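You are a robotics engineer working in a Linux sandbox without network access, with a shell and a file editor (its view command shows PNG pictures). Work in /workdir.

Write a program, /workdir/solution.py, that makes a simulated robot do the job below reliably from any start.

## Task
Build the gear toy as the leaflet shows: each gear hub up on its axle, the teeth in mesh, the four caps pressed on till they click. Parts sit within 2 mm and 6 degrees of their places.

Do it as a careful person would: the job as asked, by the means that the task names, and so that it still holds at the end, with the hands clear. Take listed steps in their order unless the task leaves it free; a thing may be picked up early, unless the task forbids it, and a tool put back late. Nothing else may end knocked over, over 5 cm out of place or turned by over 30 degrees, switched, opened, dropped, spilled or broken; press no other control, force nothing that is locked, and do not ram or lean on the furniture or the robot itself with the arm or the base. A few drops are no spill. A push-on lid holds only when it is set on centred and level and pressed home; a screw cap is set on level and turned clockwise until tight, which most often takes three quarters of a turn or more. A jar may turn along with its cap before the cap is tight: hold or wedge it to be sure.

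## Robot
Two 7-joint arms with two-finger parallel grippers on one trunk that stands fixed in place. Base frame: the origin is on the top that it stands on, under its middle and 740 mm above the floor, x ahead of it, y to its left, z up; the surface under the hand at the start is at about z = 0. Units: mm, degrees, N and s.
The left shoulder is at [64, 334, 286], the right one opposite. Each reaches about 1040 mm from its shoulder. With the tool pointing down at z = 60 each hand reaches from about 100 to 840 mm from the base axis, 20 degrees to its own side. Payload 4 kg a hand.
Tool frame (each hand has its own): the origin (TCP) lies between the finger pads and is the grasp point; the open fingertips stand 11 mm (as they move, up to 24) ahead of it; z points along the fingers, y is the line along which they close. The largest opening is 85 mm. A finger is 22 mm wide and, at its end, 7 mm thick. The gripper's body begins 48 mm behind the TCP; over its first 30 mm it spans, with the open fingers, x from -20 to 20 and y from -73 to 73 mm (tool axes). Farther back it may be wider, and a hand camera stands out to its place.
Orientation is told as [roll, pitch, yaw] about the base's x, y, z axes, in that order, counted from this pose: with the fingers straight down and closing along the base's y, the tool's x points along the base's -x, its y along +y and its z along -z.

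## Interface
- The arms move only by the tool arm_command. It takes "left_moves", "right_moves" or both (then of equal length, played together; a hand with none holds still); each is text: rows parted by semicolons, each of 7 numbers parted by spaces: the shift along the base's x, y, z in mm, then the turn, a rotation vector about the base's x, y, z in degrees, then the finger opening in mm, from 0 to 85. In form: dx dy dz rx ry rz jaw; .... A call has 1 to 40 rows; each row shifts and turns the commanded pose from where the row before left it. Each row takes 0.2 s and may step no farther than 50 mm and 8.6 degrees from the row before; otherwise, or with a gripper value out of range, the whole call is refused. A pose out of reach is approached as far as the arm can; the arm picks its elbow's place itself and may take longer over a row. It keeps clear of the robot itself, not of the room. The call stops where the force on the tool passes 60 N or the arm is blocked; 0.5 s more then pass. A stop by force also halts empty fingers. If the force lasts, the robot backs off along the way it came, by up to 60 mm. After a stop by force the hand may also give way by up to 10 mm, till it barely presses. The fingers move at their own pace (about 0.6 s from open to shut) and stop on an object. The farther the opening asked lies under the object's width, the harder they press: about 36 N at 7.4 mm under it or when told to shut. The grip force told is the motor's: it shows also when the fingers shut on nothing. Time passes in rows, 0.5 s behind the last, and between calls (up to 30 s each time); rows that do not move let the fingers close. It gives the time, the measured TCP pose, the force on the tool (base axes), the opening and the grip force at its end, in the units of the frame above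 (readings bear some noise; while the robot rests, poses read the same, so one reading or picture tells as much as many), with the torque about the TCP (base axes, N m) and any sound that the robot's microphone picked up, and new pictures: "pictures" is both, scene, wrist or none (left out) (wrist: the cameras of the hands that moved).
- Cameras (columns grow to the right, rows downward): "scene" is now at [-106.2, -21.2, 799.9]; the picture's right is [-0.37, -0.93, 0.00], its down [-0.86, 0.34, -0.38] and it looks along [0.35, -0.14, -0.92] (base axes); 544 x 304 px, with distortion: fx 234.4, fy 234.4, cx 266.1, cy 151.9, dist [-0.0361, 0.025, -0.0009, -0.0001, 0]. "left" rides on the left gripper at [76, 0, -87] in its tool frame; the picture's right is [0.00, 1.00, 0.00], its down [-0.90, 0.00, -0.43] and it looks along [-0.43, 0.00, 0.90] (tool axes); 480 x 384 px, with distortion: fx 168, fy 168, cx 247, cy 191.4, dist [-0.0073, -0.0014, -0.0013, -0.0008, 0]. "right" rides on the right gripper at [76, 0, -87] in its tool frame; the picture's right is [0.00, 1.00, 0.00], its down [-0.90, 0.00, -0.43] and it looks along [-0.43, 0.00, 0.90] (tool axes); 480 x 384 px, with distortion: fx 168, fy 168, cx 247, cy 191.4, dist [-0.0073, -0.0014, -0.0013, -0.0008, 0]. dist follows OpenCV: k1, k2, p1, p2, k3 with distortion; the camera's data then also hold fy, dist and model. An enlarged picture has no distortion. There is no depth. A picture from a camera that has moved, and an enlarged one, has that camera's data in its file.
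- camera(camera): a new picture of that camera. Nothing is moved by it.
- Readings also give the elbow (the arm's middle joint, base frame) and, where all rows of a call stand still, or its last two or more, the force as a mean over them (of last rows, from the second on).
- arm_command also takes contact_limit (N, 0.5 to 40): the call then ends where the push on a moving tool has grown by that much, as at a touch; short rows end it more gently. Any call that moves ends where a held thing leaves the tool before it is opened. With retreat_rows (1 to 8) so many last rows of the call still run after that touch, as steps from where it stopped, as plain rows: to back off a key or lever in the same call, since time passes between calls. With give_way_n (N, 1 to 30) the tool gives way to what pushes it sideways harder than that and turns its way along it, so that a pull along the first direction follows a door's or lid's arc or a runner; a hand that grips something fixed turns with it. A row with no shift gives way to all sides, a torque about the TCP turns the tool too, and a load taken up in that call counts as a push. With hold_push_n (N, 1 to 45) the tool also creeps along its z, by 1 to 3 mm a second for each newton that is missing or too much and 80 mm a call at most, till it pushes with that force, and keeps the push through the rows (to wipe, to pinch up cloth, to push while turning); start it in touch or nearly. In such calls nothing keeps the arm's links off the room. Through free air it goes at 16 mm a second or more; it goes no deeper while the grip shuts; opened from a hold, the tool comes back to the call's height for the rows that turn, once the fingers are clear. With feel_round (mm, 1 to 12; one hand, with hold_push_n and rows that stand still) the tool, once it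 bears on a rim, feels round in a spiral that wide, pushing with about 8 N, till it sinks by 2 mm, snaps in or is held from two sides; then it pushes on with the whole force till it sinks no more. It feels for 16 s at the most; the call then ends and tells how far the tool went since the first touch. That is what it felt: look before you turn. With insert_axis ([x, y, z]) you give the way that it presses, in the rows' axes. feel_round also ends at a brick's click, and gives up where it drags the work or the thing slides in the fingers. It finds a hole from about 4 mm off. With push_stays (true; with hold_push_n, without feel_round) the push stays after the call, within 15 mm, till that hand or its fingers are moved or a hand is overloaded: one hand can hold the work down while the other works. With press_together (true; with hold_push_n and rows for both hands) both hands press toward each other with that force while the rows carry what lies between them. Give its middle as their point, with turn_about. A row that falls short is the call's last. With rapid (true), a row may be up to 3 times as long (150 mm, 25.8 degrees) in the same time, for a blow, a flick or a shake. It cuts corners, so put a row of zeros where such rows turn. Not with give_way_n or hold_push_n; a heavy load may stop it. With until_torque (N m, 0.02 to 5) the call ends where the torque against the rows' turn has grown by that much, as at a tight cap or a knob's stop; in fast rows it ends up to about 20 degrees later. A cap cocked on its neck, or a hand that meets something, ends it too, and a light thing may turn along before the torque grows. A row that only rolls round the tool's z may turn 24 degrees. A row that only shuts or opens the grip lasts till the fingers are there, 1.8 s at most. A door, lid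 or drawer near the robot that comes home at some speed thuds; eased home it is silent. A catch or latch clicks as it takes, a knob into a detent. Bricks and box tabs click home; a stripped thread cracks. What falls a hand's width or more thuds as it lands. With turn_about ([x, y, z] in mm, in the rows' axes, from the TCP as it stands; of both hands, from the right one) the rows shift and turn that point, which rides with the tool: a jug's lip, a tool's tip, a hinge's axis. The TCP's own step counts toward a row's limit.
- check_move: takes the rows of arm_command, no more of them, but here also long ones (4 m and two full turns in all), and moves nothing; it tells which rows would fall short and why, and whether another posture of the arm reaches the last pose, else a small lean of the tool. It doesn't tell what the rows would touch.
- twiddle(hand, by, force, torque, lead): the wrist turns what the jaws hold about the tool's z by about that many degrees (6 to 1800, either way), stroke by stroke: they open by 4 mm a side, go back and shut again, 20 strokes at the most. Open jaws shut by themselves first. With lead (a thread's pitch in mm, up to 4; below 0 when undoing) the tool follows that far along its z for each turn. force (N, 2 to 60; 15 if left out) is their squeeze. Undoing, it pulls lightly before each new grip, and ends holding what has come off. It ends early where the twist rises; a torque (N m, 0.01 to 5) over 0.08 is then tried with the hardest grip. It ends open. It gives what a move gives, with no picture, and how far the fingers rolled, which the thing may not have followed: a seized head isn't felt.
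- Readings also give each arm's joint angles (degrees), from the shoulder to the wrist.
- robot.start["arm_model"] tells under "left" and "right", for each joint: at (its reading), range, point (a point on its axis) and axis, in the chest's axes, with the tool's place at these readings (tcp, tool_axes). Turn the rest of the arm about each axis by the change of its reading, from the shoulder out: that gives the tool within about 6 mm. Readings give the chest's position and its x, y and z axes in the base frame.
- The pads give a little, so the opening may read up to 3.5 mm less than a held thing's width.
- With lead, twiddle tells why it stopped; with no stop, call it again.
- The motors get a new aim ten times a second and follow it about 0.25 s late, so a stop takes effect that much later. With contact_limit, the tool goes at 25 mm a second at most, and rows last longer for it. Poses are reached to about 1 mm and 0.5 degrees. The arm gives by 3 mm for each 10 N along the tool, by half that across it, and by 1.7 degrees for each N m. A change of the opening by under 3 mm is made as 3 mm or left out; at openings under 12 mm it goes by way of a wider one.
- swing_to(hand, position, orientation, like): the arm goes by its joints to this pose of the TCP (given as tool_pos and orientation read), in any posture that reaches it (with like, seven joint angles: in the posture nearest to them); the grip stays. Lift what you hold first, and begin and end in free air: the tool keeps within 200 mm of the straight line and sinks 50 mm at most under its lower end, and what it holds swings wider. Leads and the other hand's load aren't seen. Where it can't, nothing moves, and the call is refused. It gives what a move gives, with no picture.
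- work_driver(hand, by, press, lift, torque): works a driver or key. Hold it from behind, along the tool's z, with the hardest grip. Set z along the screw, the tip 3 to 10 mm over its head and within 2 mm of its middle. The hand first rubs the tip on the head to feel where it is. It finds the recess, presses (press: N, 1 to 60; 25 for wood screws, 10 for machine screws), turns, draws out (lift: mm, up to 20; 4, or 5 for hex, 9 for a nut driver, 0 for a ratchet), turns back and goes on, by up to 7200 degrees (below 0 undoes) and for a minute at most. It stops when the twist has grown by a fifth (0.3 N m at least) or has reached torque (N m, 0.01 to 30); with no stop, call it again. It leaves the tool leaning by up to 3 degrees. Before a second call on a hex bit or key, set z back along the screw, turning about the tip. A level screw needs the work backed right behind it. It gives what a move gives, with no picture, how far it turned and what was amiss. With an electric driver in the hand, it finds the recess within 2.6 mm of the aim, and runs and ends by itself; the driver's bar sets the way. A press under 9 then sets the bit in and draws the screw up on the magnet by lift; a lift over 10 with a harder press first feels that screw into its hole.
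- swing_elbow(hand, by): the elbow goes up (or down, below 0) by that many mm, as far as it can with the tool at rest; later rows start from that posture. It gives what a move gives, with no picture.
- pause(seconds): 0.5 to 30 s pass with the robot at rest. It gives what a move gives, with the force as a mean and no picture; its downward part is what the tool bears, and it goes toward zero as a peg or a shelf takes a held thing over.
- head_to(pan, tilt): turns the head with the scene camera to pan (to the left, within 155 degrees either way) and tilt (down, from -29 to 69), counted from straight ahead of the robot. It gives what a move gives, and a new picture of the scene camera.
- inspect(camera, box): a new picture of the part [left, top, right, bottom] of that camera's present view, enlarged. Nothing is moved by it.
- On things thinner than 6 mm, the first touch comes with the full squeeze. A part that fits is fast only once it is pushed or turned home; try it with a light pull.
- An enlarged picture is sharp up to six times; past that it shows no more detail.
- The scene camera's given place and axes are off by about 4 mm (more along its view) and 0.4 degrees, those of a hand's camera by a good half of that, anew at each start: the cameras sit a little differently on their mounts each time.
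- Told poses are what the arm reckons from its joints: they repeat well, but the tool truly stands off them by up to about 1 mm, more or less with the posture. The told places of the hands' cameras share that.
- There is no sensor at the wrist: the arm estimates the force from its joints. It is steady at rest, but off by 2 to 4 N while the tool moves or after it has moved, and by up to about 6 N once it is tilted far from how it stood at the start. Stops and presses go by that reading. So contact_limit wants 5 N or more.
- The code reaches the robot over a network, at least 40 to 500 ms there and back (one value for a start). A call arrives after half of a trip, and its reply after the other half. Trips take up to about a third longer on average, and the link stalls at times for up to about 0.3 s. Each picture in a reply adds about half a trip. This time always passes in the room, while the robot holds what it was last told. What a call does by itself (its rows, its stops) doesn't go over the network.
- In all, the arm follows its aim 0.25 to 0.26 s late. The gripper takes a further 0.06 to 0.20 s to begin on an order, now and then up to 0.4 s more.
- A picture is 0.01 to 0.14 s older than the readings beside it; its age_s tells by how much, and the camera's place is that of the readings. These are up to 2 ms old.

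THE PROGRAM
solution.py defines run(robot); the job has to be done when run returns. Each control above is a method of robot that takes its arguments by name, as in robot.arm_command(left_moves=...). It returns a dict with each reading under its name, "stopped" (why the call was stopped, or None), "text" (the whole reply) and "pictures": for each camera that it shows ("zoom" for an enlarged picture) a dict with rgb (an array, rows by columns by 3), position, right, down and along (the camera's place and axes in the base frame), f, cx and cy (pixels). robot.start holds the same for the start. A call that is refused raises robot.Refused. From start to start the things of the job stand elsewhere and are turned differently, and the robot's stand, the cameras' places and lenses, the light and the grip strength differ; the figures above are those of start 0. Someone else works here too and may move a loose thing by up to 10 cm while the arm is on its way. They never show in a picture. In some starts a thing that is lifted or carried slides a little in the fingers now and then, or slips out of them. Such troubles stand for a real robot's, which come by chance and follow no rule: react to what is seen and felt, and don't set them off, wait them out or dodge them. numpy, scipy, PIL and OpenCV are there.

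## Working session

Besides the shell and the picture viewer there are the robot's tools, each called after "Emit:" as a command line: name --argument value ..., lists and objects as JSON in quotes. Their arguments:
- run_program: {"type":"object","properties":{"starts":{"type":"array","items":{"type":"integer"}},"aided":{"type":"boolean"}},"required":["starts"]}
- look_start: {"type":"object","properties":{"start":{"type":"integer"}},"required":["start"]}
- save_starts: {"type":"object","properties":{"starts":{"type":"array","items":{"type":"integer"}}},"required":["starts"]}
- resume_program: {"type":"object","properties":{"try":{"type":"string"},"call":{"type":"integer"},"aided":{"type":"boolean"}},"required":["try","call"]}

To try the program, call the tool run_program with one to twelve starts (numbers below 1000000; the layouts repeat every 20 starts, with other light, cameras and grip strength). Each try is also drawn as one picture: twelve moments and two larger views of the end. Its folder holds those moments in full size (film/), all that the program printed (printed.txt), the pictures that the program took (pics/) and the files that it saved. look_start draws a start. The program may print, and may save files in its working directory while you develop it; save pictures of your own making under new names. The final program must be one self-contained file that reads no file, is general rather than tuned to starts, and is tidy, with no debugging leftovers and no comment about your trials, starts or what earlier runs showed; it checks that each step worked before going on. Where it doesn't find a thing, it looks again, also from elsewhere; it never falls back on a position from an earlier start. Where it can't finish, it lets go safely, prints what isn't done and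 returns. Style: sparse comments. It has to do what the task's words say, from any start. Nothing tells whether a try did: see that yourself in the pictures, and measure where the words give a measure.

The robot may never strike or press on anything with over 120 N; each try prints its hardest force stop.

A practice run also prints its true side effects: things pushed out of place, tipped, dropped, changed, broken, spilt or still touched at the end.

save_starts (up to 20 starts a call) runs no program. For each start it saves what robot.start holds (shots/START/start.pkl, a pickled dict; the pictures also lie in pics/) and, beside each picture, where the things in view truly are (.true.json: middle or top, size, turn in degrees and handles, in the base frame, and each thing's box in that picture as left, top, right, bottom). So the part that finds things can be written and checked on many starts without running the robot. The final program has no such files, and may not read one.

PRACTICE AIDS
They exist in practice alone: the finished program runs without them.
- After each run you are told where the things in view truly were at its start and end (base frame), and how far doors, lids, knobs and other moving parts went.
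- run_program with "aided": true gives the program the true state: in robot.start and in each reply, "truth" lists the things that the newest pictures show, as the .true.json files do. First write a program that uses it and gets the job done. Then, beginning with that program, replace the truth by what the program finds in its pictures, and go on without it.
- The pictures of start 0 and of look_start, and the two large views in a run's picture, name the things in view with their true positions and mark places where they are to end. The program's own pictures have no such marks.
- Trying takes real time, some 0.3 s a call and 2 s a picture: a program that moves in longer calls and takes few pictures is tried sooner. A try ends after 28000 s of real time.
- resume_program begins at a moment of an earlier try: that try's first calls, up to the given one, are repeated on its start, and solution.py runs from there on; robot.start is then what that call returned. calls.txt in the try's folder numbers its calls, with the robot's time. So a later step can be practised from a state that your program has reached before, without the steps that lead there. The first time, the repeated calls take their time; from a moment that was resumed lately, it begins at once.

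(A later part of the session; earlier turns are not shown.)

```bash
cd /workdir && ls && wc -l src/*.py && cat src/a_head.py src/b_see.py
```

```text
body.py
ed.py
exlib.py
geo.pkl
m1.py
m2.py
mk.sh
mont.py
off.py
pics
runs
shots
solution.py
src
src_old
start0
t1.py
t2.py
t3.py
t4.py
t5.py
t6.py
truth.py
tv.py
  122 src/a_head.py
  403 src/b_see.py
  180 src/d_arm.py
  113 src/e_room.py
  479 src/f_job.py
   68 src/z_dev.py
 1365 total
"""Builds the gear toy: red, yellow, blue and green gear in mesh, then the four caps."""
from collections import namedtuple
from functools import cache
from itertools import permutations

import cv2
import numpy as np
from scipy import ndimage as ndi
from scipy.optimize import least_squares
from scipy.spatial.transform import Rotation

# The kit, in mm. A part's origin is the middle of its underside.
COLOURS = ("red", "yellow", "blue", "green")
TEETH = {"red": 22, "yellow": 13, "blue": 19, "green": 16}
MODULE, PLATE, HUB_R, HUB_TOP, HOLE_R = 3.0, 6.0, 11.0, 20.0, 4.25
CRANK_AT, CRANK_R, CRANK_TOP = 23.0, 5.5, 33.0
CAP_R, CAP_TOP = 8.5, 17.0
CAP_PROFILE = ((8.5, 0.0), (8.5, 14.0), (7.0, 15.8), (4.8, 17.0))
BOARD_HALF, BOARD_TOP, BOARD_CORNER = np.array([112.5, 60.0]), 20.0, 14.0
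AXLES = {"red": (-60.6, -5.9), "yellow": (-15.82, 22.08), "blue": (23.75, -5.62), "green": (69.48, 20.78)}
AXLE_R, AXLE_TOP, WASHER_R, SEAT = 4.0, 52.0, 9.15, 22.0
CAP_SEAT = 43.5
LEAFLET_HALF, LEAFLET_DEPTH, LEAFLET_TOP, LEAFLET_LEAN = 210.0, 195.0, 265.0, np.radians(28)

# The robot.
TIP = 24.0
WRIST = 310.0
UPPER_ARM, FOREARM = 421.0, 314.0
MAST_R, FOOT_R = 35.0, 52.0
DOWN = np.diag([-1.0, 1.0, -1.0])
X, Y, Z = np.eye(3)

# Heights: the lowest that a swing may go, a carried part's underside, and the hand's look from above its grip.
SWING_FLOOR, CARRY, HOVER = 61.0, 68.0, 90.0


class Setback(Exception):
    """A step did not work; the job goes on from a fresh look."""


def unit(v):
    return v / np.maximum(np.linalg.norm(v, axis=-1, keepdims=True), 1e-9)


def wrap(angle, period=360.0):
    return (angle + period / 2) % period - period / 2


def bearing(v):
    return np.degrees(np.arctan2(v[1], v[0]))


def turn(axis, degrees=1.0):
    return cv2.Rodrigues(np.radians(degrees) * np.asarray(axis, float))[0]


def rotvec(rot):
    return Rotation.from_matrix(rot).as_rotvec(degrees=True)


def ring(radius, z, angles):
    """Points of a level circle, and their counter-clockwise tangents."""
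    radius, z, angles = np.broadcast_arrays(radius, z, angles)
    c, s = np.cos(angles), np.sin(angles)
    return np.stack([radius * c, radius * s, z], -1), np.stack([-s, c, 0 * c], -1)


def around(n):
    return np.linspace(0, 2 * np.pi, n, endpoint=False)


class Pose:
    def __init__(self, pos=(0, 0, 0), rot=np.eye(3)):
        self.pos, self.rot = np.array(pos, float), np.array(rot, float)

    @staticmethod
    def level(xy, z=0.0, yaw=0.0):
        return Pose((xy[0], xy[1], z), turn(Z, yaw))

    def __matmul__(self, other):
        return Pose(self.apply(other.pos), self.rot @ other.rot)

    def apply(self, points):
        return np.asarray(points, float) @ self.rot.T + self.pos

    def inverse(self):
        return Pose(-self.rot.T @ self.pos, self.rot.T)

    def shifted(self, by):
        return Pose(self.pos + by, self.rot)

    def at_height(self, z):
        return Pose((*self.xy, z), self.rot)

    def turned(self, degrees):
        return Pose(self.pos, turn(Z, degrees) @ self.rot)

    def distance(self, other):
        return np.linalg.norm(self.pos - other.pos)

    @property
    def xy(self):
        return self.pos[:2]

    @property
    def z(self):
        return self.pos[2]

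    @property
    def yaw(self):
        return bearing(self.rot[:, 0])

    @property
    def tilt(self):
        return np.degrees(np.arccos(np.clip(self.rot[2, 2], -1, 1)))


def tool_pose(pos, yaw, lean=0.0):
    """Fingers down; a positive lean moves the wrist away from the camera's side."""
    return Pose(pos, turn(Z, yaw) @ turn(Y, lean) @ DOWN)


# RGB weights that rise on a colour and vanish on grey; EITHER_WAY takes any change of colour.
TINTS = {"red": (1, -1, 0), "yellow": (0, 1, -1), "blue": (-0.5, -0.5, 1), "green": (-0.5, 1, -0.5)}
BRIGHT, WOOD, EITHER_WAY = (0.33, 0.33, 0.33), (1, 0, -1), (0, 0, 0)
HUES = {"red": (0, 16), "yellow": (47, 13), "blue": (218, 22), "green": (132, 35)}

Edges = namedtuple("Edges", "points tangents tints")
Matches = namedtuple("Matches", "view points pixels normals tried")
Fit = namedtuple("Fit", "pose share matches")


def box(low, high):
    return np.array([[x, y, z] for x in (low[0], high[0]) for y in (low[1], high[1]) for z in (low[2], high[2])], float)


def drum(radius, bottom, top, xy=(0, 0)):
    return ring(radius, np.array([[bottom], [top]]), around(20))[0].reshape(-1, 3) + (*xy, 0)


class View:
    """A picture with its camera's pose, and the solids known to stand in front of the work."""

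    def __init__(self, picture, error=Pose(), screens=()):
        self.image = picture["rgb"].astype(np.float32)
        self.f, self.centre = picture["f"], np.array([picture["cx"], picture["cy"]])
        self.told = Pose(picture["position"], Rotation.from_matrix(
            np.array([picture["right"], picture["down"], picture["along"]]).T).as_matrix())
        self.pose = self.told @ error
        self.screens = list(screens)
        self.size = np.array(self.image.shape[1::-1])

    def local(self, points):
        return (points - self.pose.pos) @ self.pose.rot

    def project(self, points):
        q = self.local(points)
        return q[..., :2] / np.maximum(q[..., 2:], 1.0) * self.f + self.centre

    def sample(self, pixels):
        pixels = np.clip(pixels, -9, 9999).astype(np.float32)
        return cv2.remap(self.image, pixels[..., 0], pixels[..., 1], cv2.INTER_LINEAR)

    def shows(self, points, solids=(), margin=3):
        """Which points lie within the picture and are not covered by a convex solid."""
        free = np.full(self.size[::-1], 255, np.uint8)
        for solid in (*self.screens, *solids):
            hull = cv2.convexHull(np.clip(self.project(solid), -9999, 9999).astype(np.int32))
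            cv2.fillConvexPoly(free, hull, 0)
            cv2.polylines(free, [hull], True, 0, 2 * margin)
        pixels = self.project(points)
        inside = ((pixels > margin) & (pixels < self.size - 1 - margin)).all(-1)
        u, v = np.moveaxis(np.where(inside[..., None], pixels, 0).astype(int), -1, 0)
        return inside & (free[v, u] > 0)

    def scale(self, point):
        return self.f / max(self.local(point)[2], 1.0)


class Plan:
    """A view redrawn as a map of a level plane, with colours relative to the table's grey."""

    def __init__(self, view, z, low, high, step=1.0):
        self.low, self.step = np.array(low, float), step
        x, y = np.meshgrid(np.arange(low[0], high[0], step), np.arange(low[1], high[1], step), indexing="ij")
        points = np.stack([x, y, np.full_like(x, z)], -1)
        self.valid = view.shows(points, margin=1)
        rgb = view.sample(view.project(points)) + 4
        seen = rgb[self.valid] if self.valid.any() else np.ones((1, 3))
        grey = np.median(seen[seen.sum(1) >= 0.4 * np.percentile(seen.sum(1), 80)], 0)
        self.rgb = np.where(self.valid[..., None], rgb / grey, 1).astype(np.float32)
        self.hue, self.saturation, self.value = cv2.split(cv2.cvtColor(self.rgb, cv2.COLOR_RGB2HSV))

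    def place(self, index):
        return self.low + self.step * np.array(index)

    def coloured(self, colour, least=0.4):
        middle, spread = HUES[colour]
        least += 0.2 * (colour == "yellow")
        return (np.abs(wrap(self.hue - middle)) < spread) & (self.saturation > least) & (self.value > 0.25)

    def shifter(self, layer, reach):
        """A function that gives the layer as seen at an offset from each cell."""
        pad = int(reach / self.step) + 2
        padded = np.pad(layer.astype(np.float32), pad, mode="edge")

        def shifted(offset):
            i, j = np.rint(np.asarray(offset[:2]) / self.step).astype(int) + pad
            return padded[i:i + layer.shape[0], j:j + layer.shape[1]]
        return shifted

    def best_pose(self, score, yaws):
        best = -np.inf, None
        for yaw in yaws:
            scores = score(turn(Z, yaw))
            index = np.unravel_index(scores.argmax(), scores.shape)
            if scores[index] > best[0]:
                best = scores[index], Pose.level(self.place(index), 0, yaw)
        return best


def edges(points, tangents, tint, keep=None):
    """Edge points; seen from the camera, the tinted side lies to the left of the tangents."""
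    points, tangents = points.reshape(-1, 3), tangents.reshape(-1, 3)
    keep = np.ones(len(points), bool) if keep is None else keep.ravel()
    return Edges(points[keep], tangents[keep], np.tile(np.float32(tint), (keep.sum(), 1)))


def join(parts):
    return Edges(*(np.concatenate(column) for column in zip(*parts)))


def pitch_radius(colour):
    return MODULE * TEETH[colour] / 2


def tip_radius(colour):
    return pitch_radius(colour) + MODULE


def crank_solid():
    return drum(CRANK_R, PLATE, CRANK_TOP, (CRANK_AT, 0))


def gear_solids(colour):
    solids = [drum(tip_radius(colour), 0, PLATE), drum(HUB_R, PLATE, HUB_TOP)]
    return solids + [crank_solid()] * (colour == "red")


def cap_solid():
    radii, heights = np.array(CAP_PROFILE).T
    return ring(radii[:, None], heights[:, None], around(48))[0].reshape(-1, 3)


def facing(view, pose, xy=(0, 0)):
    eye = pose.inverse().apply(view.pose.pos)
    return np.radians(bearing(eye[:2] - xy)), np.linalg.norm(eye[:2] - xy)


def hub_edges(view, pose, colour, xy=(0, 0), z=0.0):
    """The two arcs where the hub's dark side meets the coloured faces."""
    toward, distance = facing(view, pose, xy)
    angles = toward + np.linspace(-1.1, 1.1, 20 if distance > 35 else 0)
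    top, tangents = ring(HUB_R, HUB_TOP, angles)
    foot = ring(HUB_R, PLATE, angles)[0]
    return edges(np.stack([top, foot]) + (*xy, z), np.stack([tangents, -tangents]), TINTS[colour])


def tooth_edges(colour, z):
    n, pitch, pressure = TEETH[colour], pitch_radius(colour), np.radians(25)

    def half_width(radius):
        angle = np.arccos(np.minimum(pitch * np.cos(pressure) / radius, 1))
        return 2.08 / pitch + np.tan(pressure) - pressure - np.tan(angle) + angle

    radii, teeth = pitch + np.array([-2.0, -0.5, 1.0, 2.2]), around(n)[:, None]
    parts = [edges(*ring(pitch - 1.25 * MODULE, z, teeth + np.pi / n), TINTS[colour])]
    for side in (1, -1):
        a, b = (ring(r, z, teeth + side * half_width(r))[0] for r in (radii, radii - 0.01 * side))
        parts.append(edges(a, unit(b - a), TINTS[colour]))
    return join(parts)


def gear_model(colour, on_axle=False, covers=()):
    teeth = tooth_edges(colour, PLATE)

    def model(view, pose):
        tall = [pose.apply(solid) for solid in gear_solids(colour)[1:]]
        seen = view.shows(pose.apply(teeth.points), [*tall, *covers])
        rest = [hub_edges(view, pose, colour)]
        if not on_axle:
            points, tangents = ring(HOLE_R, HUB_TOP, around(20))
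            rest.append(edges(points, -tangents, TINTS[colour]))
        rest = join(rest)
        clear = view.shows(pose.apply(rest.points), tall[1:])
        return join([Edges(*(c[seen] for c in teeth)), Edges(*(c[clear] for c in rest))])
    return model


def outline_edges(view, pose, solid, tint, count=60):
    """The silhouette of a convex solid."""
    pixels = view.project(pose.apply(solid))
    order = cv2.convexHull(pixels.astype(np.float32), clockwise=True, returnPoints=False).ravel()
    order = np.r_[order, order[0]]
    length = np.r_[0, np.cumsum(np.linalg.norm(np.diff(pixels[order], axis=0), axis=1))]
    marks = (np.arange(count) + 0.5) / count * length[-1]
    a, b = (np.stack([np.interp(marks + d, length, solid[order, k]) for k in range(3)], 1)
            for d in (0, 0.002 * length[-1]))
    return edges(a, unit(b - a), tint)


def cap_model(tint):
    solid = cap_solid()

    def model(view, pose):
        outline = outline_edges(view, pose, solid, tint)
        seen = view.shows(pose.apply(outline.points))
        return Edges(*(column[seen] for column in outline))
    return model


def board_outline(z, spacing=8.0):
    parts = []
    for k in range(4):
        along, out = turn(Z, 90 * k)[:, :2].T
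        half = abs(along[:2] @ BOARD_HALF) - BOARD_CORNER - 2
        steps = np.linspace(-half, half, int(2 * half / spacing))[:, None]
        points = steps * along - out * abs(out[:2] @ BOARD_HALF) + z * Z
        parts.append(edges(points, np.tile(along, (len(points), 1)), BRIGHT))
    return join(parts)


def axle_pose(colour, z=SEAT, yaw=0.0):
    return Pose.level(AXLES[colour], z, yaw)


def board_model(gears, caps):
    """The board with what sits on it; gears maps a colour to its turn on the board."""
    outline = board_outline(BOARD_TOP)
    solids = {c: [drum(AXLE_R, SEAT, AXLE_TOP, AXLES[c])] for c in COLOURS}
    for colour, yaw in gears.items():
        solids[colour] += [axle_pose(colour, SEAT, yaw).apply(solid) for solid in gear_solids(colour)]
    for colour in caps:
        solids[colour].append(axle_pose(colour, CAP_SEAT).apply(cap_solid()))

    def model(view, pose):
        parts = [(outline, sum(solids.values(), []))]
        for colour, xy in AXLES.items():
            covers = [solid for c in COLOURS if c != colour for solid in solids[c]]
            if colour in gears:
                covers += solids["red"][3:4] * (colour == "red")
                parts.append((hub_edges(view, pose, colour, xy, SEAT), covers))
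            else:
                points, tangents = ring(WASHER_R, SEAT - 0.4, around(32))
                parts.append((edges(points + (*xy, 0), tangents, TINTS[colour]), covers + solids[colour]))
            if colour not in caps:
                pin = np.vstack([drum(AXLE_R, SEAT, AXLE_TOP - 1, xy), drum(AXLE_R - 1, SEAT, AXLE_TOP, xy)])
                side = outline_edges(view, pose, pin, EITHER_WAY, 60)
                lowest = CAP_SEAT + 2 if colour in gears else SEAT + 12
                parts.append((edges(side.points, side.tangents, EITHER_WAY, side.points[:, 2] > lowest), []))
        kept = []
        for part, covers in parts:
            seen = view.shows(pose.apply(part.points), [pose.apply(solid) for solid in covers])
            kept.append(Edges(*(column[seen] for column in part)))
        return join(kept)
    return model


def match(view, model, pose, reach):
    """Looks across each edge of the model, reach mm either way, for the edge in the picture."""
    points, tangents, tints = model(view, pose)
    pixels = view.project(pose.apply(points))
    if len(points) < 8:
        return Matches(view, points[:0], pixels[:0], pixels[:0], len(points))
    along = unit(view.project(pose.apply(points + 0.05 * tangents)) - pixels)
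    normals = np.stack([-along[:, 1], along[:, 0]], 1)
    scale = view.scale(pose.pos)
    reach = max(reach * scale, 2.5)
    steps = np.arange(-np.ceil(reach) - 3, np.ceil(reach) + 3.1, 0.5)
    across = pixels[:, None] + steps[:, None] * normals[:, None]
    profile = np.mean([view.sample(across + k * along[:, None]) for k in (-1, 0, 1)], 0)
    slope = ndi.gaussian_filter1d(profile, 2.0, axis=1, order=1, mode="nearest") * 2
    fall = np.where(tints.any(1)[:, None], -(slope * tints[:, None]).sum(2), np.linalg.norm(slope, axis=2) / 1.7)
    peaks = (fall[:, 1:-1] > fall[:, :-2]) & (fall[:, 1:-1] >= fall[:, 2:]) & (np.abs(steps[1:-1]) <= reach)
    best = (peaks * fall[:, 1:-1] * (1 - 0.5 * np.abs(steps[1:-1]) / reach)).argmax(1)
    rows = np.arange(len(points))
    before, top, after = (fall[rows, best + k] for k in range(3))
    found = peaks[rows, best] & (top > 1.5) & (top > 0.12 * np.percentile(top, 75))
    found &= ((across > 0) & (across < view.size - 1)).all((1, 2))
    offset = steps[best + 1] + 0.25 * (before - after) / np.minimum(before - 2 * top + after, -1e-6)
    return Matches(view, points[found], (pixels + offset[:, None] * normals)[found], normals[found], len(points))


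def misses(matches, pose):
    return ((matches.view.project(pose.apply(matches.points)) - matches.pixels) * matches.normals).sum(1)


def nudged(pose, twist):
    return Pose(pose.pos + twist[:3], turn(twist[3:]) @ pose.rot)


def fit(views, model, guess, freedom, reaches, frame=np.eye(3), start=None):
    """The pose at which the model's edges lie best on the pictures.

    freedom says how far it may stray from the guess: three shifts and three turns in the given frame."""
    pose = start or guess
    stiffness = np.kron(np.eye(2), frame).T / np.array(freedom)[:, None]
    for reach in reaches:
        found = [match(view, model, pose, reach) for view in views]
        for narrowing in (0.5, 0.3, 0.2, 0.2):
            stray = np.r_[pose.pos - guess.pos, rotvec(pose.rot @ guess.rot.T)]
            normal, pull = stiffness.T @ stiffness, stiffness.T @ stiffness @ stray
            for m in found:
                miss = misses(m, pose)
                jac = np.stack([misses(m, nudged(pose, 0.01 * e)) - miss for e in np.eye(6)], 1) / 0.01
                spread = max(narrowing * reach * m.view.scale(pose.pos), 0.7)
                weight = 1 / (1 + (miss / spread) ** 2) ** 2 * min(1, 60 / max(len(miss), 1)) / 0.3
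                normal += jac.T @ (jac * weight[:, None])
                pull += jac.T @ (miss * weight)
            pose = nudged(pose, -np.linalg.solve(normal, pull))
    hits = sum((np.abs(misses(m, pose)) < max(1.2, 0.3 * m.view.scale(pose.pos))).sum() for m in found)
    return Fit(pose, hits / max(sum(m.tried for m in found), 30), found)


def tooth_search(view, colour, guess, reach, covers=()):
    """Shifts and turns a gear within its plane to where its teeth stand out best."""
    n, pitch = TEETH[colour], pitch_radius(colour)
    angles = around(6 * n)
    circle = ring(pitch + np.array([[-1.5], [0.5]]), PLATE, angles)[0].reshape(-1, 3)
    grid = np.arange(-reach, reach + 0.1, 1.0)
    shifts = np.array([(x, y, 0) for x in grid for y in grid])
    points = guess.apply(shifts[:, None] + circle)
    tint = view.sample(view.project(points)) @ np.float32(TINTS[colour])
    seen = view.shows(points, covers)
    tint = (tint - (tint * seen).sum(1, keepdims=True) / np.maximum(seen.sum(1, keepdims=True), 1)) * seen
    wave = tint @ np.tile(np.exp(1j * n * angles), 2)
    best = np.abs(wave).argmax()
    return guess @ Pose.level(shifts[best], 0, np.degrees(np.angle(wave[best])) / n)


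def crank_search(view, pose):
    """Turns the red gear by whole teeth till its crank lies on the one in the picture."""
    options = [pose @ Pose.level((0, 0), 0, yaw) for yaw in np.degrees(around(TEETH["red"]))]
    knob = np.vstack([drum(3.5, z, z + 4, (CRANK_AT, 0)) for z in (14, 22, 28)])
    points = np.array([option.apply(knob) for option in options])
    r, g, b = np.moveaxis(np.log(view.sample(view.project(points)) + 8), -1, 0)
    wood = np.clip(np.minimum(g - b, 0.45 - np.abs(r - g - 0.25)), -0.1, 0.3)
    return options[(wood * view.shows(points)).mean(1).argmax()]


ON_TABLE = (9, 9, 2.0, 0.3, 0.3, 9)


def fit_gear(view, colour, guess, reach, freedom=ON_TABLE, on_axle=False, covers=()):
    pose = tooth_search(view, colour, guess, reach, covers)
    if colour == "red":
        pose = crank_search(view, pose)
    return fit([view], gear_model(colour, on_axle, covers), pose, freedom, (2.0, 1.2, 0.8, 0.6), pose.rot)


def find_gears(view, plan, colour):
    area = np.pi * pitch_radius(colour) ** 2
    mask = cv2.morphologyEx(plan.coloured(colour).astype(np.uint8), cv2.MORPH_CLOSE, np.ones((7, 7)))
    _, _, stats, centres = cv2.connectedComponentsWithStats(mask)
    fits = []
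    for size, centre in zip(stats[1:, 4] * plan.step ** 2, centres[1:]):
        if 0.4 * area < size < 1.7 * area:
            fits.append(fit_gear(view, colour, Pose.level(plan.place(centre[::-1])), 9))
    return sorted((f for f in fits if f.share > 0.6), key=lambda f: -f.share)


def wood_spots(plan):
    """Places of cap-sized spots that are more wood-coloured than what lies round them."""
    r, g, b = cv2.split(np.log(cv2.GaussianBlur(plan.rgb, (0, 0), 2.5 / plan.step)))
    warm = r - b
    beside = plan.shifter(warm, 21)
    contrast = warm - np.sort([beside(p) for p in ring(20, 0, around(12))[0]], 0)[-3]
    contrast *= (g - b > 0.3 * warm) & (g - b < 0.85 * warm) & (warm < 1.2) & (plan.value > 0.3)
    contrast = cv2.GaussianBlur(np.maximum(contrast, 0), (0, 0), 3 / plan.step)
    peaks = (contrast > 0.1) & (contrast == ndi.maximum_filter(contrast, int(15 / plan.step)))
    return [plan.place(index) for index in np.argwhere(peaks)]


def fit_cap(views, guess, depth=1.0, reaches=(4, 3, 2, 1.2, 0.8)):
    fits = [fit(views, cap_model(tint), guess, (9, 9, depth, 0.1, 0.1, 0.1), reaches) for tint in (WOOD, EITHER_WAY)]
    return fits[1] if fits[1].share > fits[0].share + 0.1 else fits[0]


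def find_caps(view, plan):
    fits = [fit_cap([view], Pose.level(xy)) for xy in wood_spots(plan)]
    return sorted((f for f in fits if f.share > 0.5), key=lambda f: -f.share)


def find_board(view, low, high):
    plan = Plan(view, BOARD_TOP, low, high, 3.0)
    light = plan.shifter(np.log(plan.rgb.mean(2)), 140)
    tinted = {c: plan.shifter(ndi.maximum_filter(plan.coloured(c, 0.25), 5), 140) for c in COLOURS}
    points, tangents, _ = board_outline(0, 18)
    outward = np.cross(tangents, Z)

    def score(rot):
        steps = [np.clip(light(rot @ (p - 5 * n)) - light(rot @ (p + 6 * n)), 0, 0.15) for p, n in zip(points, outward)]
        colours = [tinted[c](rot @ (*AXLES[c], 0)) for c in COLOURS]
        return np.mean(steps, 0) / 0.15 + 0.5 * np.mean(colours, 0)

    best, pose = plan.best_pose(score, range(0, 360, 4))
    return best, pose


def find_leaflet(view, low, high):
    """The middle of the leaflet's foot, with x pointing behind it."""
    plan = Plan(view, 0, low, high, 3.0)
    light = plan.shifter(np.log(plan.rgb.mean(2)), 290)

    def score(rot):
        def step(ys):
            rises = [np.maximum(light(rot @ (3, y, 0)), light(rot @ (7, y, 0))) - light(rot @ (-4, y, 0)) for y in ys]
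            return np.clip(rises, 0, 0.1).mean(0) / 0.1
        beyond = LEAFLET_HALF + np.arange(10, 60, 10)
        return step(np.linspace(-200, 200, 21)) - 0.25 * step(beyond) - 0.25 * step(-beyond)

    best, pose = plan.best_pose(score, np.arange(-21, 22, 1.5))
    return best, pose
```

```bash
cd /workdir && cat src/d_arm.py src/e_room.py
```

```text
Posture = namedtuple("Posture", "elbow wrist span twist bend roll")


def fingertip(width):
    return np.interp(width, (25, 50, 85), (TIP, 20.8, 10.7))


def hand_solids(width):
    """The convex pieces of the gripper that its camera sees, in the tool's frame."""
    tip, y = fingertip(width), width / 2
    finger = [box((-11, y, tip - 38), (11, y + 7, tip)), box((-8, y, tip - 38), (8, y + 15, tip - 5)),
              np.vstack([box((-15, y + 3, tip - 50), (15, y + 27, tip - 33)), box((-20, 6, -75), (20, 68, -62))])]
    return [box((-36, -42, -80), (36, 42, -62)), *finger, *(solid * (1, -1, 1) for solid in finger)]


@cache
def hand_spheres(width):
    """Rows of x, y, z and radius that fill the fingers, the body and the camera."""
    tip, y = fingertip(width), width / 2
    finger = [(x, y + thick, tip - up, 0) for x in np.linspace(-11, 11, 5) for thick in (0, 7) for up in (0, 9, 19, 30)]
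    finger += [(0, y + 7, tip - up, 8) for up in (13, 21, 29)] + [(0, y + 13, tip - 45, 16), (0, y / 2 + 31, -66, 22)]
    body = [(0, 0, -back, 46) for back in (105, 145, 195, 250, WRIST)] + [(81, 0, -98, 28)]
    return np.vstack([finger, np.array(finger) * (1, -1, 1, 1), body])


def placed(pose, spheres):
    return np.c_[pose.apply(spheres[:, :3]), spheres[:, 3]]


class Camera:
    def __init__(self, robot, name, picture):
        self.robot, self.name = robot, name
        self.whole = View(picture)
        self.error = Pose()

    def zoom(self, points, screens=(), moved=Pose()):
        """An enlarged picture of some points; moved is how the camera has gone since its first picture."""
        pixels = self.whole.project(moved.inverse().apply(points))
        low = np.clip(pixels.min(0), 0, self.whole.size - 24)
        high = np.clip(pixels.max(0), low + 24, self.whole.size)
        reply = self.robot.inspect(camera=self.name, box=[int(v) for v in (*low, *high)])
        return View(reply["pictures"]["zoom"], self.error, screens)


class Arm:
    def __init__(self, robot, side):
        self.robot, self.side = robot, side
        start = robot.start
        model = start["arm_model"][side]
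        chest = Pose(start["chest position"], np.array(start["chest axes"]).T)
        self.points, self.axes = chest.apply(model["point"]), np.array(model["axis"]) @ chest.rot.T
        self.zero = np.array(model["at"])
        self.zero_pose = chest @ Pose(model["tcp"], np.array(model["tool_axes"]).T)
        self.shoulder = np.array([*self.points[0, :2], self.points[1, 2]])
        self.outward = np.sign(self.shoulder[1])
        self.roll_sign = np.sign(self.axes[6] @ self.zero_pose.rot[:, 2])
        self.read(start)
        self.aim = self.pose
        self.jaw = min(round(self.width), 85)
        self.camera = Camera(robot, side, start["pictures"][side])
        self.mount = self.pose.inverse() @ self.camera.whole.told
        self.calibrated = False
        self.load = None

    def read(self, reply):
        rpy = Rotation.from_euler("xyz", reply[self.side + "_orientation"], degrees=True)
        self.pose = Pose(reply[self.side + "_tool_pos"], rpy.as_matrix() @ DOWN)
        self.force = np.array(reply[self.side + "_force"])
        self.width = reply[self.side + "_width"]
        self.joints = np.array(reply[self.side + "_joint angles"])
        self.stopped, self.text = reply["stopped"], reply["text"]

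    def zoom(self, points, screens=()):
        screens = [*screens, *(self.pose.apply(solid) for solid in hand_solids(self.width))]
        view = self.camera.zoom(points, screens, self.pose @ self.mount @ self.camera.whole.told.inverse())
        self.pose = view.told @ self.mount.inverse()
        return view

    def azimuth(self, pos):
        return bearing(pos[:2] - self.shoulder[:2])

    def upright(self, pos, roll):
        return tool_pose(pos, self.azimuth(np.asarray(pos)) + roll)

    def posture(self, pose):
        """How the arm holds a pose with its elbow straight up; the last joint's roll runs from 0 to 360."""
        fingers = pose.rot[:, 2]
        wrist = pose.pos - WRIST * fingers
        span = np.linalg.norm(wrist - self.shoulder)
        along = (wrist - self.shoulder) / span
        foot = (span ** 2 + UPPER_ARM ** 2 - FOREARM ** 2) / (2 * span)
        elbow = self.shoulder + foot * along + np.sqrt(max(UPPER_ARM ** 2 - foot ** 2, 0)) * unit(Z - along[2] * along)
        forearm, side = unit(wrist - elbow), unit(np.cross(Z, along))
        hinge = np.cross(forearm, fingers)
        return Posture(elbow, wrist, span, bearing((hinge @ side, fingers @ side)),
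                       bearing((forearm @ fingers, np.linalg.norm(hinge))),
                       bearing((hinge @ pose.rot[:, 1], -hinge @ pose.rot[:, 0])) % 360)

    def reaches(self, pose, spare=0.0):
        p = self.posture(pose)
        return (250 + spare < p.span < 722 - spare and abs(p.twist) < 120 and 4 < p.bend < 112
                and abs(p.roll - 180) < 168 - 2 * spare)

    def spheres(self, pose, width):
        p = self.posture(pose)
        forearm = np.linspace(np.r_[p.elbow, 45], np.r_[p.wrist, 45], 6)
        return np.vstack([placed(pose, hand_spheres(round(width))), forearm])

    def forward(self, joints):
        link, points, axes = Pose(), [], []
        for point, axis, angle in zip(self.points, self.axes, joints - self.zero):
            points.append(link.apply(point))
            axes.append(link.rot @ axis)
            rot = turn(axis, angle)
            link = link @ Pose(point - rot @ point, rot)
        return link @ self.zero_pose, np.array(points), np.array(axes)

    def solve(self, pose):
        """Joint angles for a pose, with the elbow up."""
        p = self.posture(pose)
        heading = self.azimuth(p.wrist)
        upper, fore = np.array([p.elbow - self.shoulder, p.wrist - p.elbow]) @ turn(Z, heading)
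        slopes = bearing(upper[[2, 0]]), bearing(fore[[2, 0]])
        signs = np.sign([self.axes[0, 2], self.axes[4] @ (self.points[5] - self.points[3])])
        joints = np.array([signs[0] * heading, slopes[0], 0, (slopes[1] - slopes[0]) % 360,
                           signs[1] * p.twist, p.bend, self.roll_sign * (180 - p.roll)])
        free = [0, 1, 3, 4, 5, 6]
        for _ in range(8):
            tool, points, axes = self.forward(joints)
            error = np.r_[(pose.pos - tool.pos) / 300, np.radians(rotvec(pose.rot @ tool.rot.T))]
            jac = np.hstack([np.cross(axes, tool.pos - points) / 300, axes]).T[:, free]
            joints[free] += np.degrees(np.linalg.solve(jac.T @ jac + 1e-3 * np.eye(6), jac.T @ error))
        return joints

    def command(self, rows, **options):
        text = ";".join(" ".join(f"{v:.3f}" for v in (*row, self.jaw)) for row in rows)
        self.read(self.robot.arm_command(**{self.side + "_moves": text}, **options))

    def move(self, *path, step=25.0, **options):
        """Goes along straight lines; False if the arm was stopped or fell short."""
        rows = []
        for last, pose in zip((self.aim, *path), path):
            shift, spin = pose.pos - last.pos, rotvec(pose.rot @ last.rot.T)
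            count = int(max(np.linalg.norm(shift) / step, np.linalg.norm(spin) / 6)) + 1
            rows += [np.r_[shift, spin] / count] * count
        rows.append(np.zeros(6))
        for first in range(0, len(rows), 40):
            self.command(rows[first:first + 40], **options)
            if self.stopped or "out of reach" in self.text:
                self.aim = self.pose
                return False
        self.aim = path[-1] if self.pose.distance(path[-1]) < 2.5 else self.pose
        return True

    def settle(self, goal, within=0.35):
        """Moves to a pose, then nudges the aim against the joints' friction."""
        arrived = self.move(goal)
        for _ in range(6):
            miss = goal.pos - self.pose.pos
            if not arrived or np.linalg.norm(miss[:2]) < within:
                break
            arrived = self.move(self.aim.shifted(0.7 * miss))
        return arrived

    def swing(self, pose):
        rpy = Rotation.from_matrix(pose.rot @ DOWN).as_euler("xyz", degrees=True)
        try:
            self.read(self.robot.swing_to(hand=self.side, position=pose.pos.tolist(), orientation=rpy.tolist(),
                                          like=self.solve(pose).tolist()))
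        except self.robot.Refused:
            return False
        arrived = not self.stopped and self.pose.distance(pose) < 3
        self.aim = pose if arrived else self.pose
        return arrived

    def grip(self, opening):
        self.jaw = opening
        self.command([np.zeros(6)] * 2)


Part = namedtuple("Part", "kind pose")


def part_radius(kind):
    return CAP_R if kind == "cap" else tip_radius(kind)


def grip_width(kind):
    return 2 * (CAP_R if kind == "cap" else HUB_R)


def part_solids(part):
    return [part.pose.apply(solid) for solid in ([cap_solid()] if part.kind == "cap" else gear_solids(part.kind))]


def gap_to_post(spheres, xy, radius, top):
    return (np.maximum(np.linalg.norm(spheres[:, :2] - xy, axis=1) - radius, spheres[:, 2] - top) - spheres[:, 3]).min()


def gap_to_part(spheres, part):
    local = placed(part.pose.inverse(), spheres)
    posts = [((0, 0), CAP_R, CAP_TOP)]
    if part.kind != "cap":
        posts = [((0, 0), tip_radius(part.kind), PLATE), ((0, 0), HUB_R, HUB_TOP)]
        posts += [((CRANK_AT, 0), CRANK_R, CRANK_TOP)] * (part.kind == "red")
    return min(gap_to_post(local, *post) for post in posts)


class Room:
    """What is known to stand where, and how much room that leaves."""

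    def __init__(self, arms):
        self.arms = arms
        self.leaflet = self.board = None
        self.gears, self.caps, self.loose = {}, set(), []
        self.half_width = 470.0

    def fitted(self):
        return [*(Part(c, self.board @ axle_pose(c, SEAT, yaw)) for c, yaw in self.gears.items()),
                *(Part("cap", self.board @ axle_pose(c, CAP_SEAT)) for c in self.caps)]

    def leaflet_solid(self):
        foot = box((-4, -LEAFLET_HALF - 4, 0), (LEAFLET_DEPTH, LEAFLET_HALF + 4, 0))
        top = box((LEAFLET_TOP * np.tan(LEAFLET_LEAN), -LEAFLET_HALF, LEAFLET_TOP), (LEAFLET_DEPTH, LEAFLET_HALF, LEAFLET_TOP))
        return self.leaflet.apply(np.vstack([foot, top]))

    def tall_gap(self, spheres):
        """The distance to the mast, the shoulders, the leaflet and whatever stands beside the work."""
        _, y, z, radius = spheres.T
        gaps = [gap_to_post(spheres, (0, 0), MAST_R, 760), gap_to_post(spheres, (0, 0), FOOT_R, 40),
                *(gap_to_post(spheres, arm.shoulder[:2], FOOT_R, 330) for arm in self.arms)]
        beside = self.half_width - np.abs(y) if self.leaflet else -np.inf
        gaps.append((np.maximum(beside, z - LEAFLET_TOP - 20) - radius).min())
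        if self.leaflet:
            x, y, z, radius = placed(self.leaflet.inverse(), spheres).T
            sides = z * np.sin(LEAFLET_LEAN) - x * np.cos(LEAFLET_LEAN), np.abs(y) - LEAFLET_HALF, z - LEAFLET_TOP
            gaps.append((np.max(sides, 0) - radius).min() - 4)
        return min(gaps)

    def low_gap(self, spheres, but_at):
        """The distance to the board and the parts, but for those that stand at the given place."""
        def elsewhere(xy):
            return np.linalg.norm(xy - but_at) > 10

        x, y, z, radius = placed(self.board.inverse(), spheres).T
        gaps = [(np.max([np.abs(x) - BOARD_HALF[0], np.abs(y) - BOARD_HALF[1], z - BOARD_TOP], 0) - radius).min()]
        axles = [(self.board @ axle_pose(c)).xy for c in COLOURS]
        gaps += [gap_to_post(spheres, xy, AXLE_R, AXLE_TOP) for xy in axles if elsewhere(xy)]
        near = [p for p in (*self.loose, *self.fitted()) if 10 < np.linalg.norm(p.pose.xy - but_at) < 190]
        gaps += [gap_to_part(spheres, part) for part in near]
        for part in (*self.loose, *self.fitted()):
            if part.kind == "red" and not elsewhere(part.pose.xy):
                gaps.append(gap_to_post(placed(part.pose.inverse(), spheres), (CRANK_AT, 0), CRANK_R, CRANK_TOP))
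        return min(gaps)

    def gap(self, arm, pose, width, at):
        spheres = arm.spheres(pose, width)
        if (spheres[:, 2] - spheres[:, 3]).min() < 0.5:
            return -np.inf
        return min(self.tall_gap(spheres), self.low_gap(spheres, at))

    def sweeps_clear(self, arm, start, end):
        """Whether a swing between two sets of joint angles stays above the kit and clear of the rest."""
        for joints in np.linspace(start, end, int(np.abs(end - start).max() / 4) + 3)[1:-1]:
            pose = arm.forward(joints)[0]
            spheres = arm.spheres(pose, arm.width)
            if arm.load:
                points = np.vstack(part_solids(Part(arm.load.kind, pose @ arm.load.pose)))[::2]
                spheres = np.vstack([spheres, np.c_[points, np.zeros(len(points))]])
            if (spheres[:, 2] - spheres[:, 3]).min() < SWING_FLOOR or self.tall_gap(spheres) < 0:
                return False
        return True

    def routes(self, arm, goal):
        """Clear series of swings to a pose, the shortest first."""
        start, first, last = arm.pose, arm.joints, arm.solve(goal)
        if self.sweeps_clear(arm, first, last):
            yield [goal]
        heights = {min(max(start.z, goal.z) + rise, 360) for rise in (0, 50, 250)}
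        stops = [pose.at_height(z) for pose in (start, goal) for z in heights if z > pose.z + 5]
        rolls = {np.clip(arm.posture(pose).roll, 20, 340) for pose in (start, goal)}
        stops += [arm.upright((x, y * arm.outward, z), roll) for x, y in ((290, 0), (360, 300))
                  for z in (min(heights), max(heights)) for roll in rolls]
        stops = [start, goal, *filter(arm.reaches, stops)]
        joints = [first, last, *map(arm.solve, stops[2:])]
        lengths = np.array([[np.linalg.norm(a - b) + 15 for a in joints] for b in joints])
        is_clear = cache(lambda i, j: self.sweeps_clear(arm, joints[i], joints[j]))
        ways = [(0, *middle, 1) for n in (1, 2, 3) for middle in permutations(range(2, len(stops)), n)]
        for way in sorted(ways, key=lambda w: lengths[w[:-1], w[1:]].sum()):
            if all(is_clear(i, j) for i, j in zip(way, way[1:])):
                yield [stops[i] for i in way[1:]]
```

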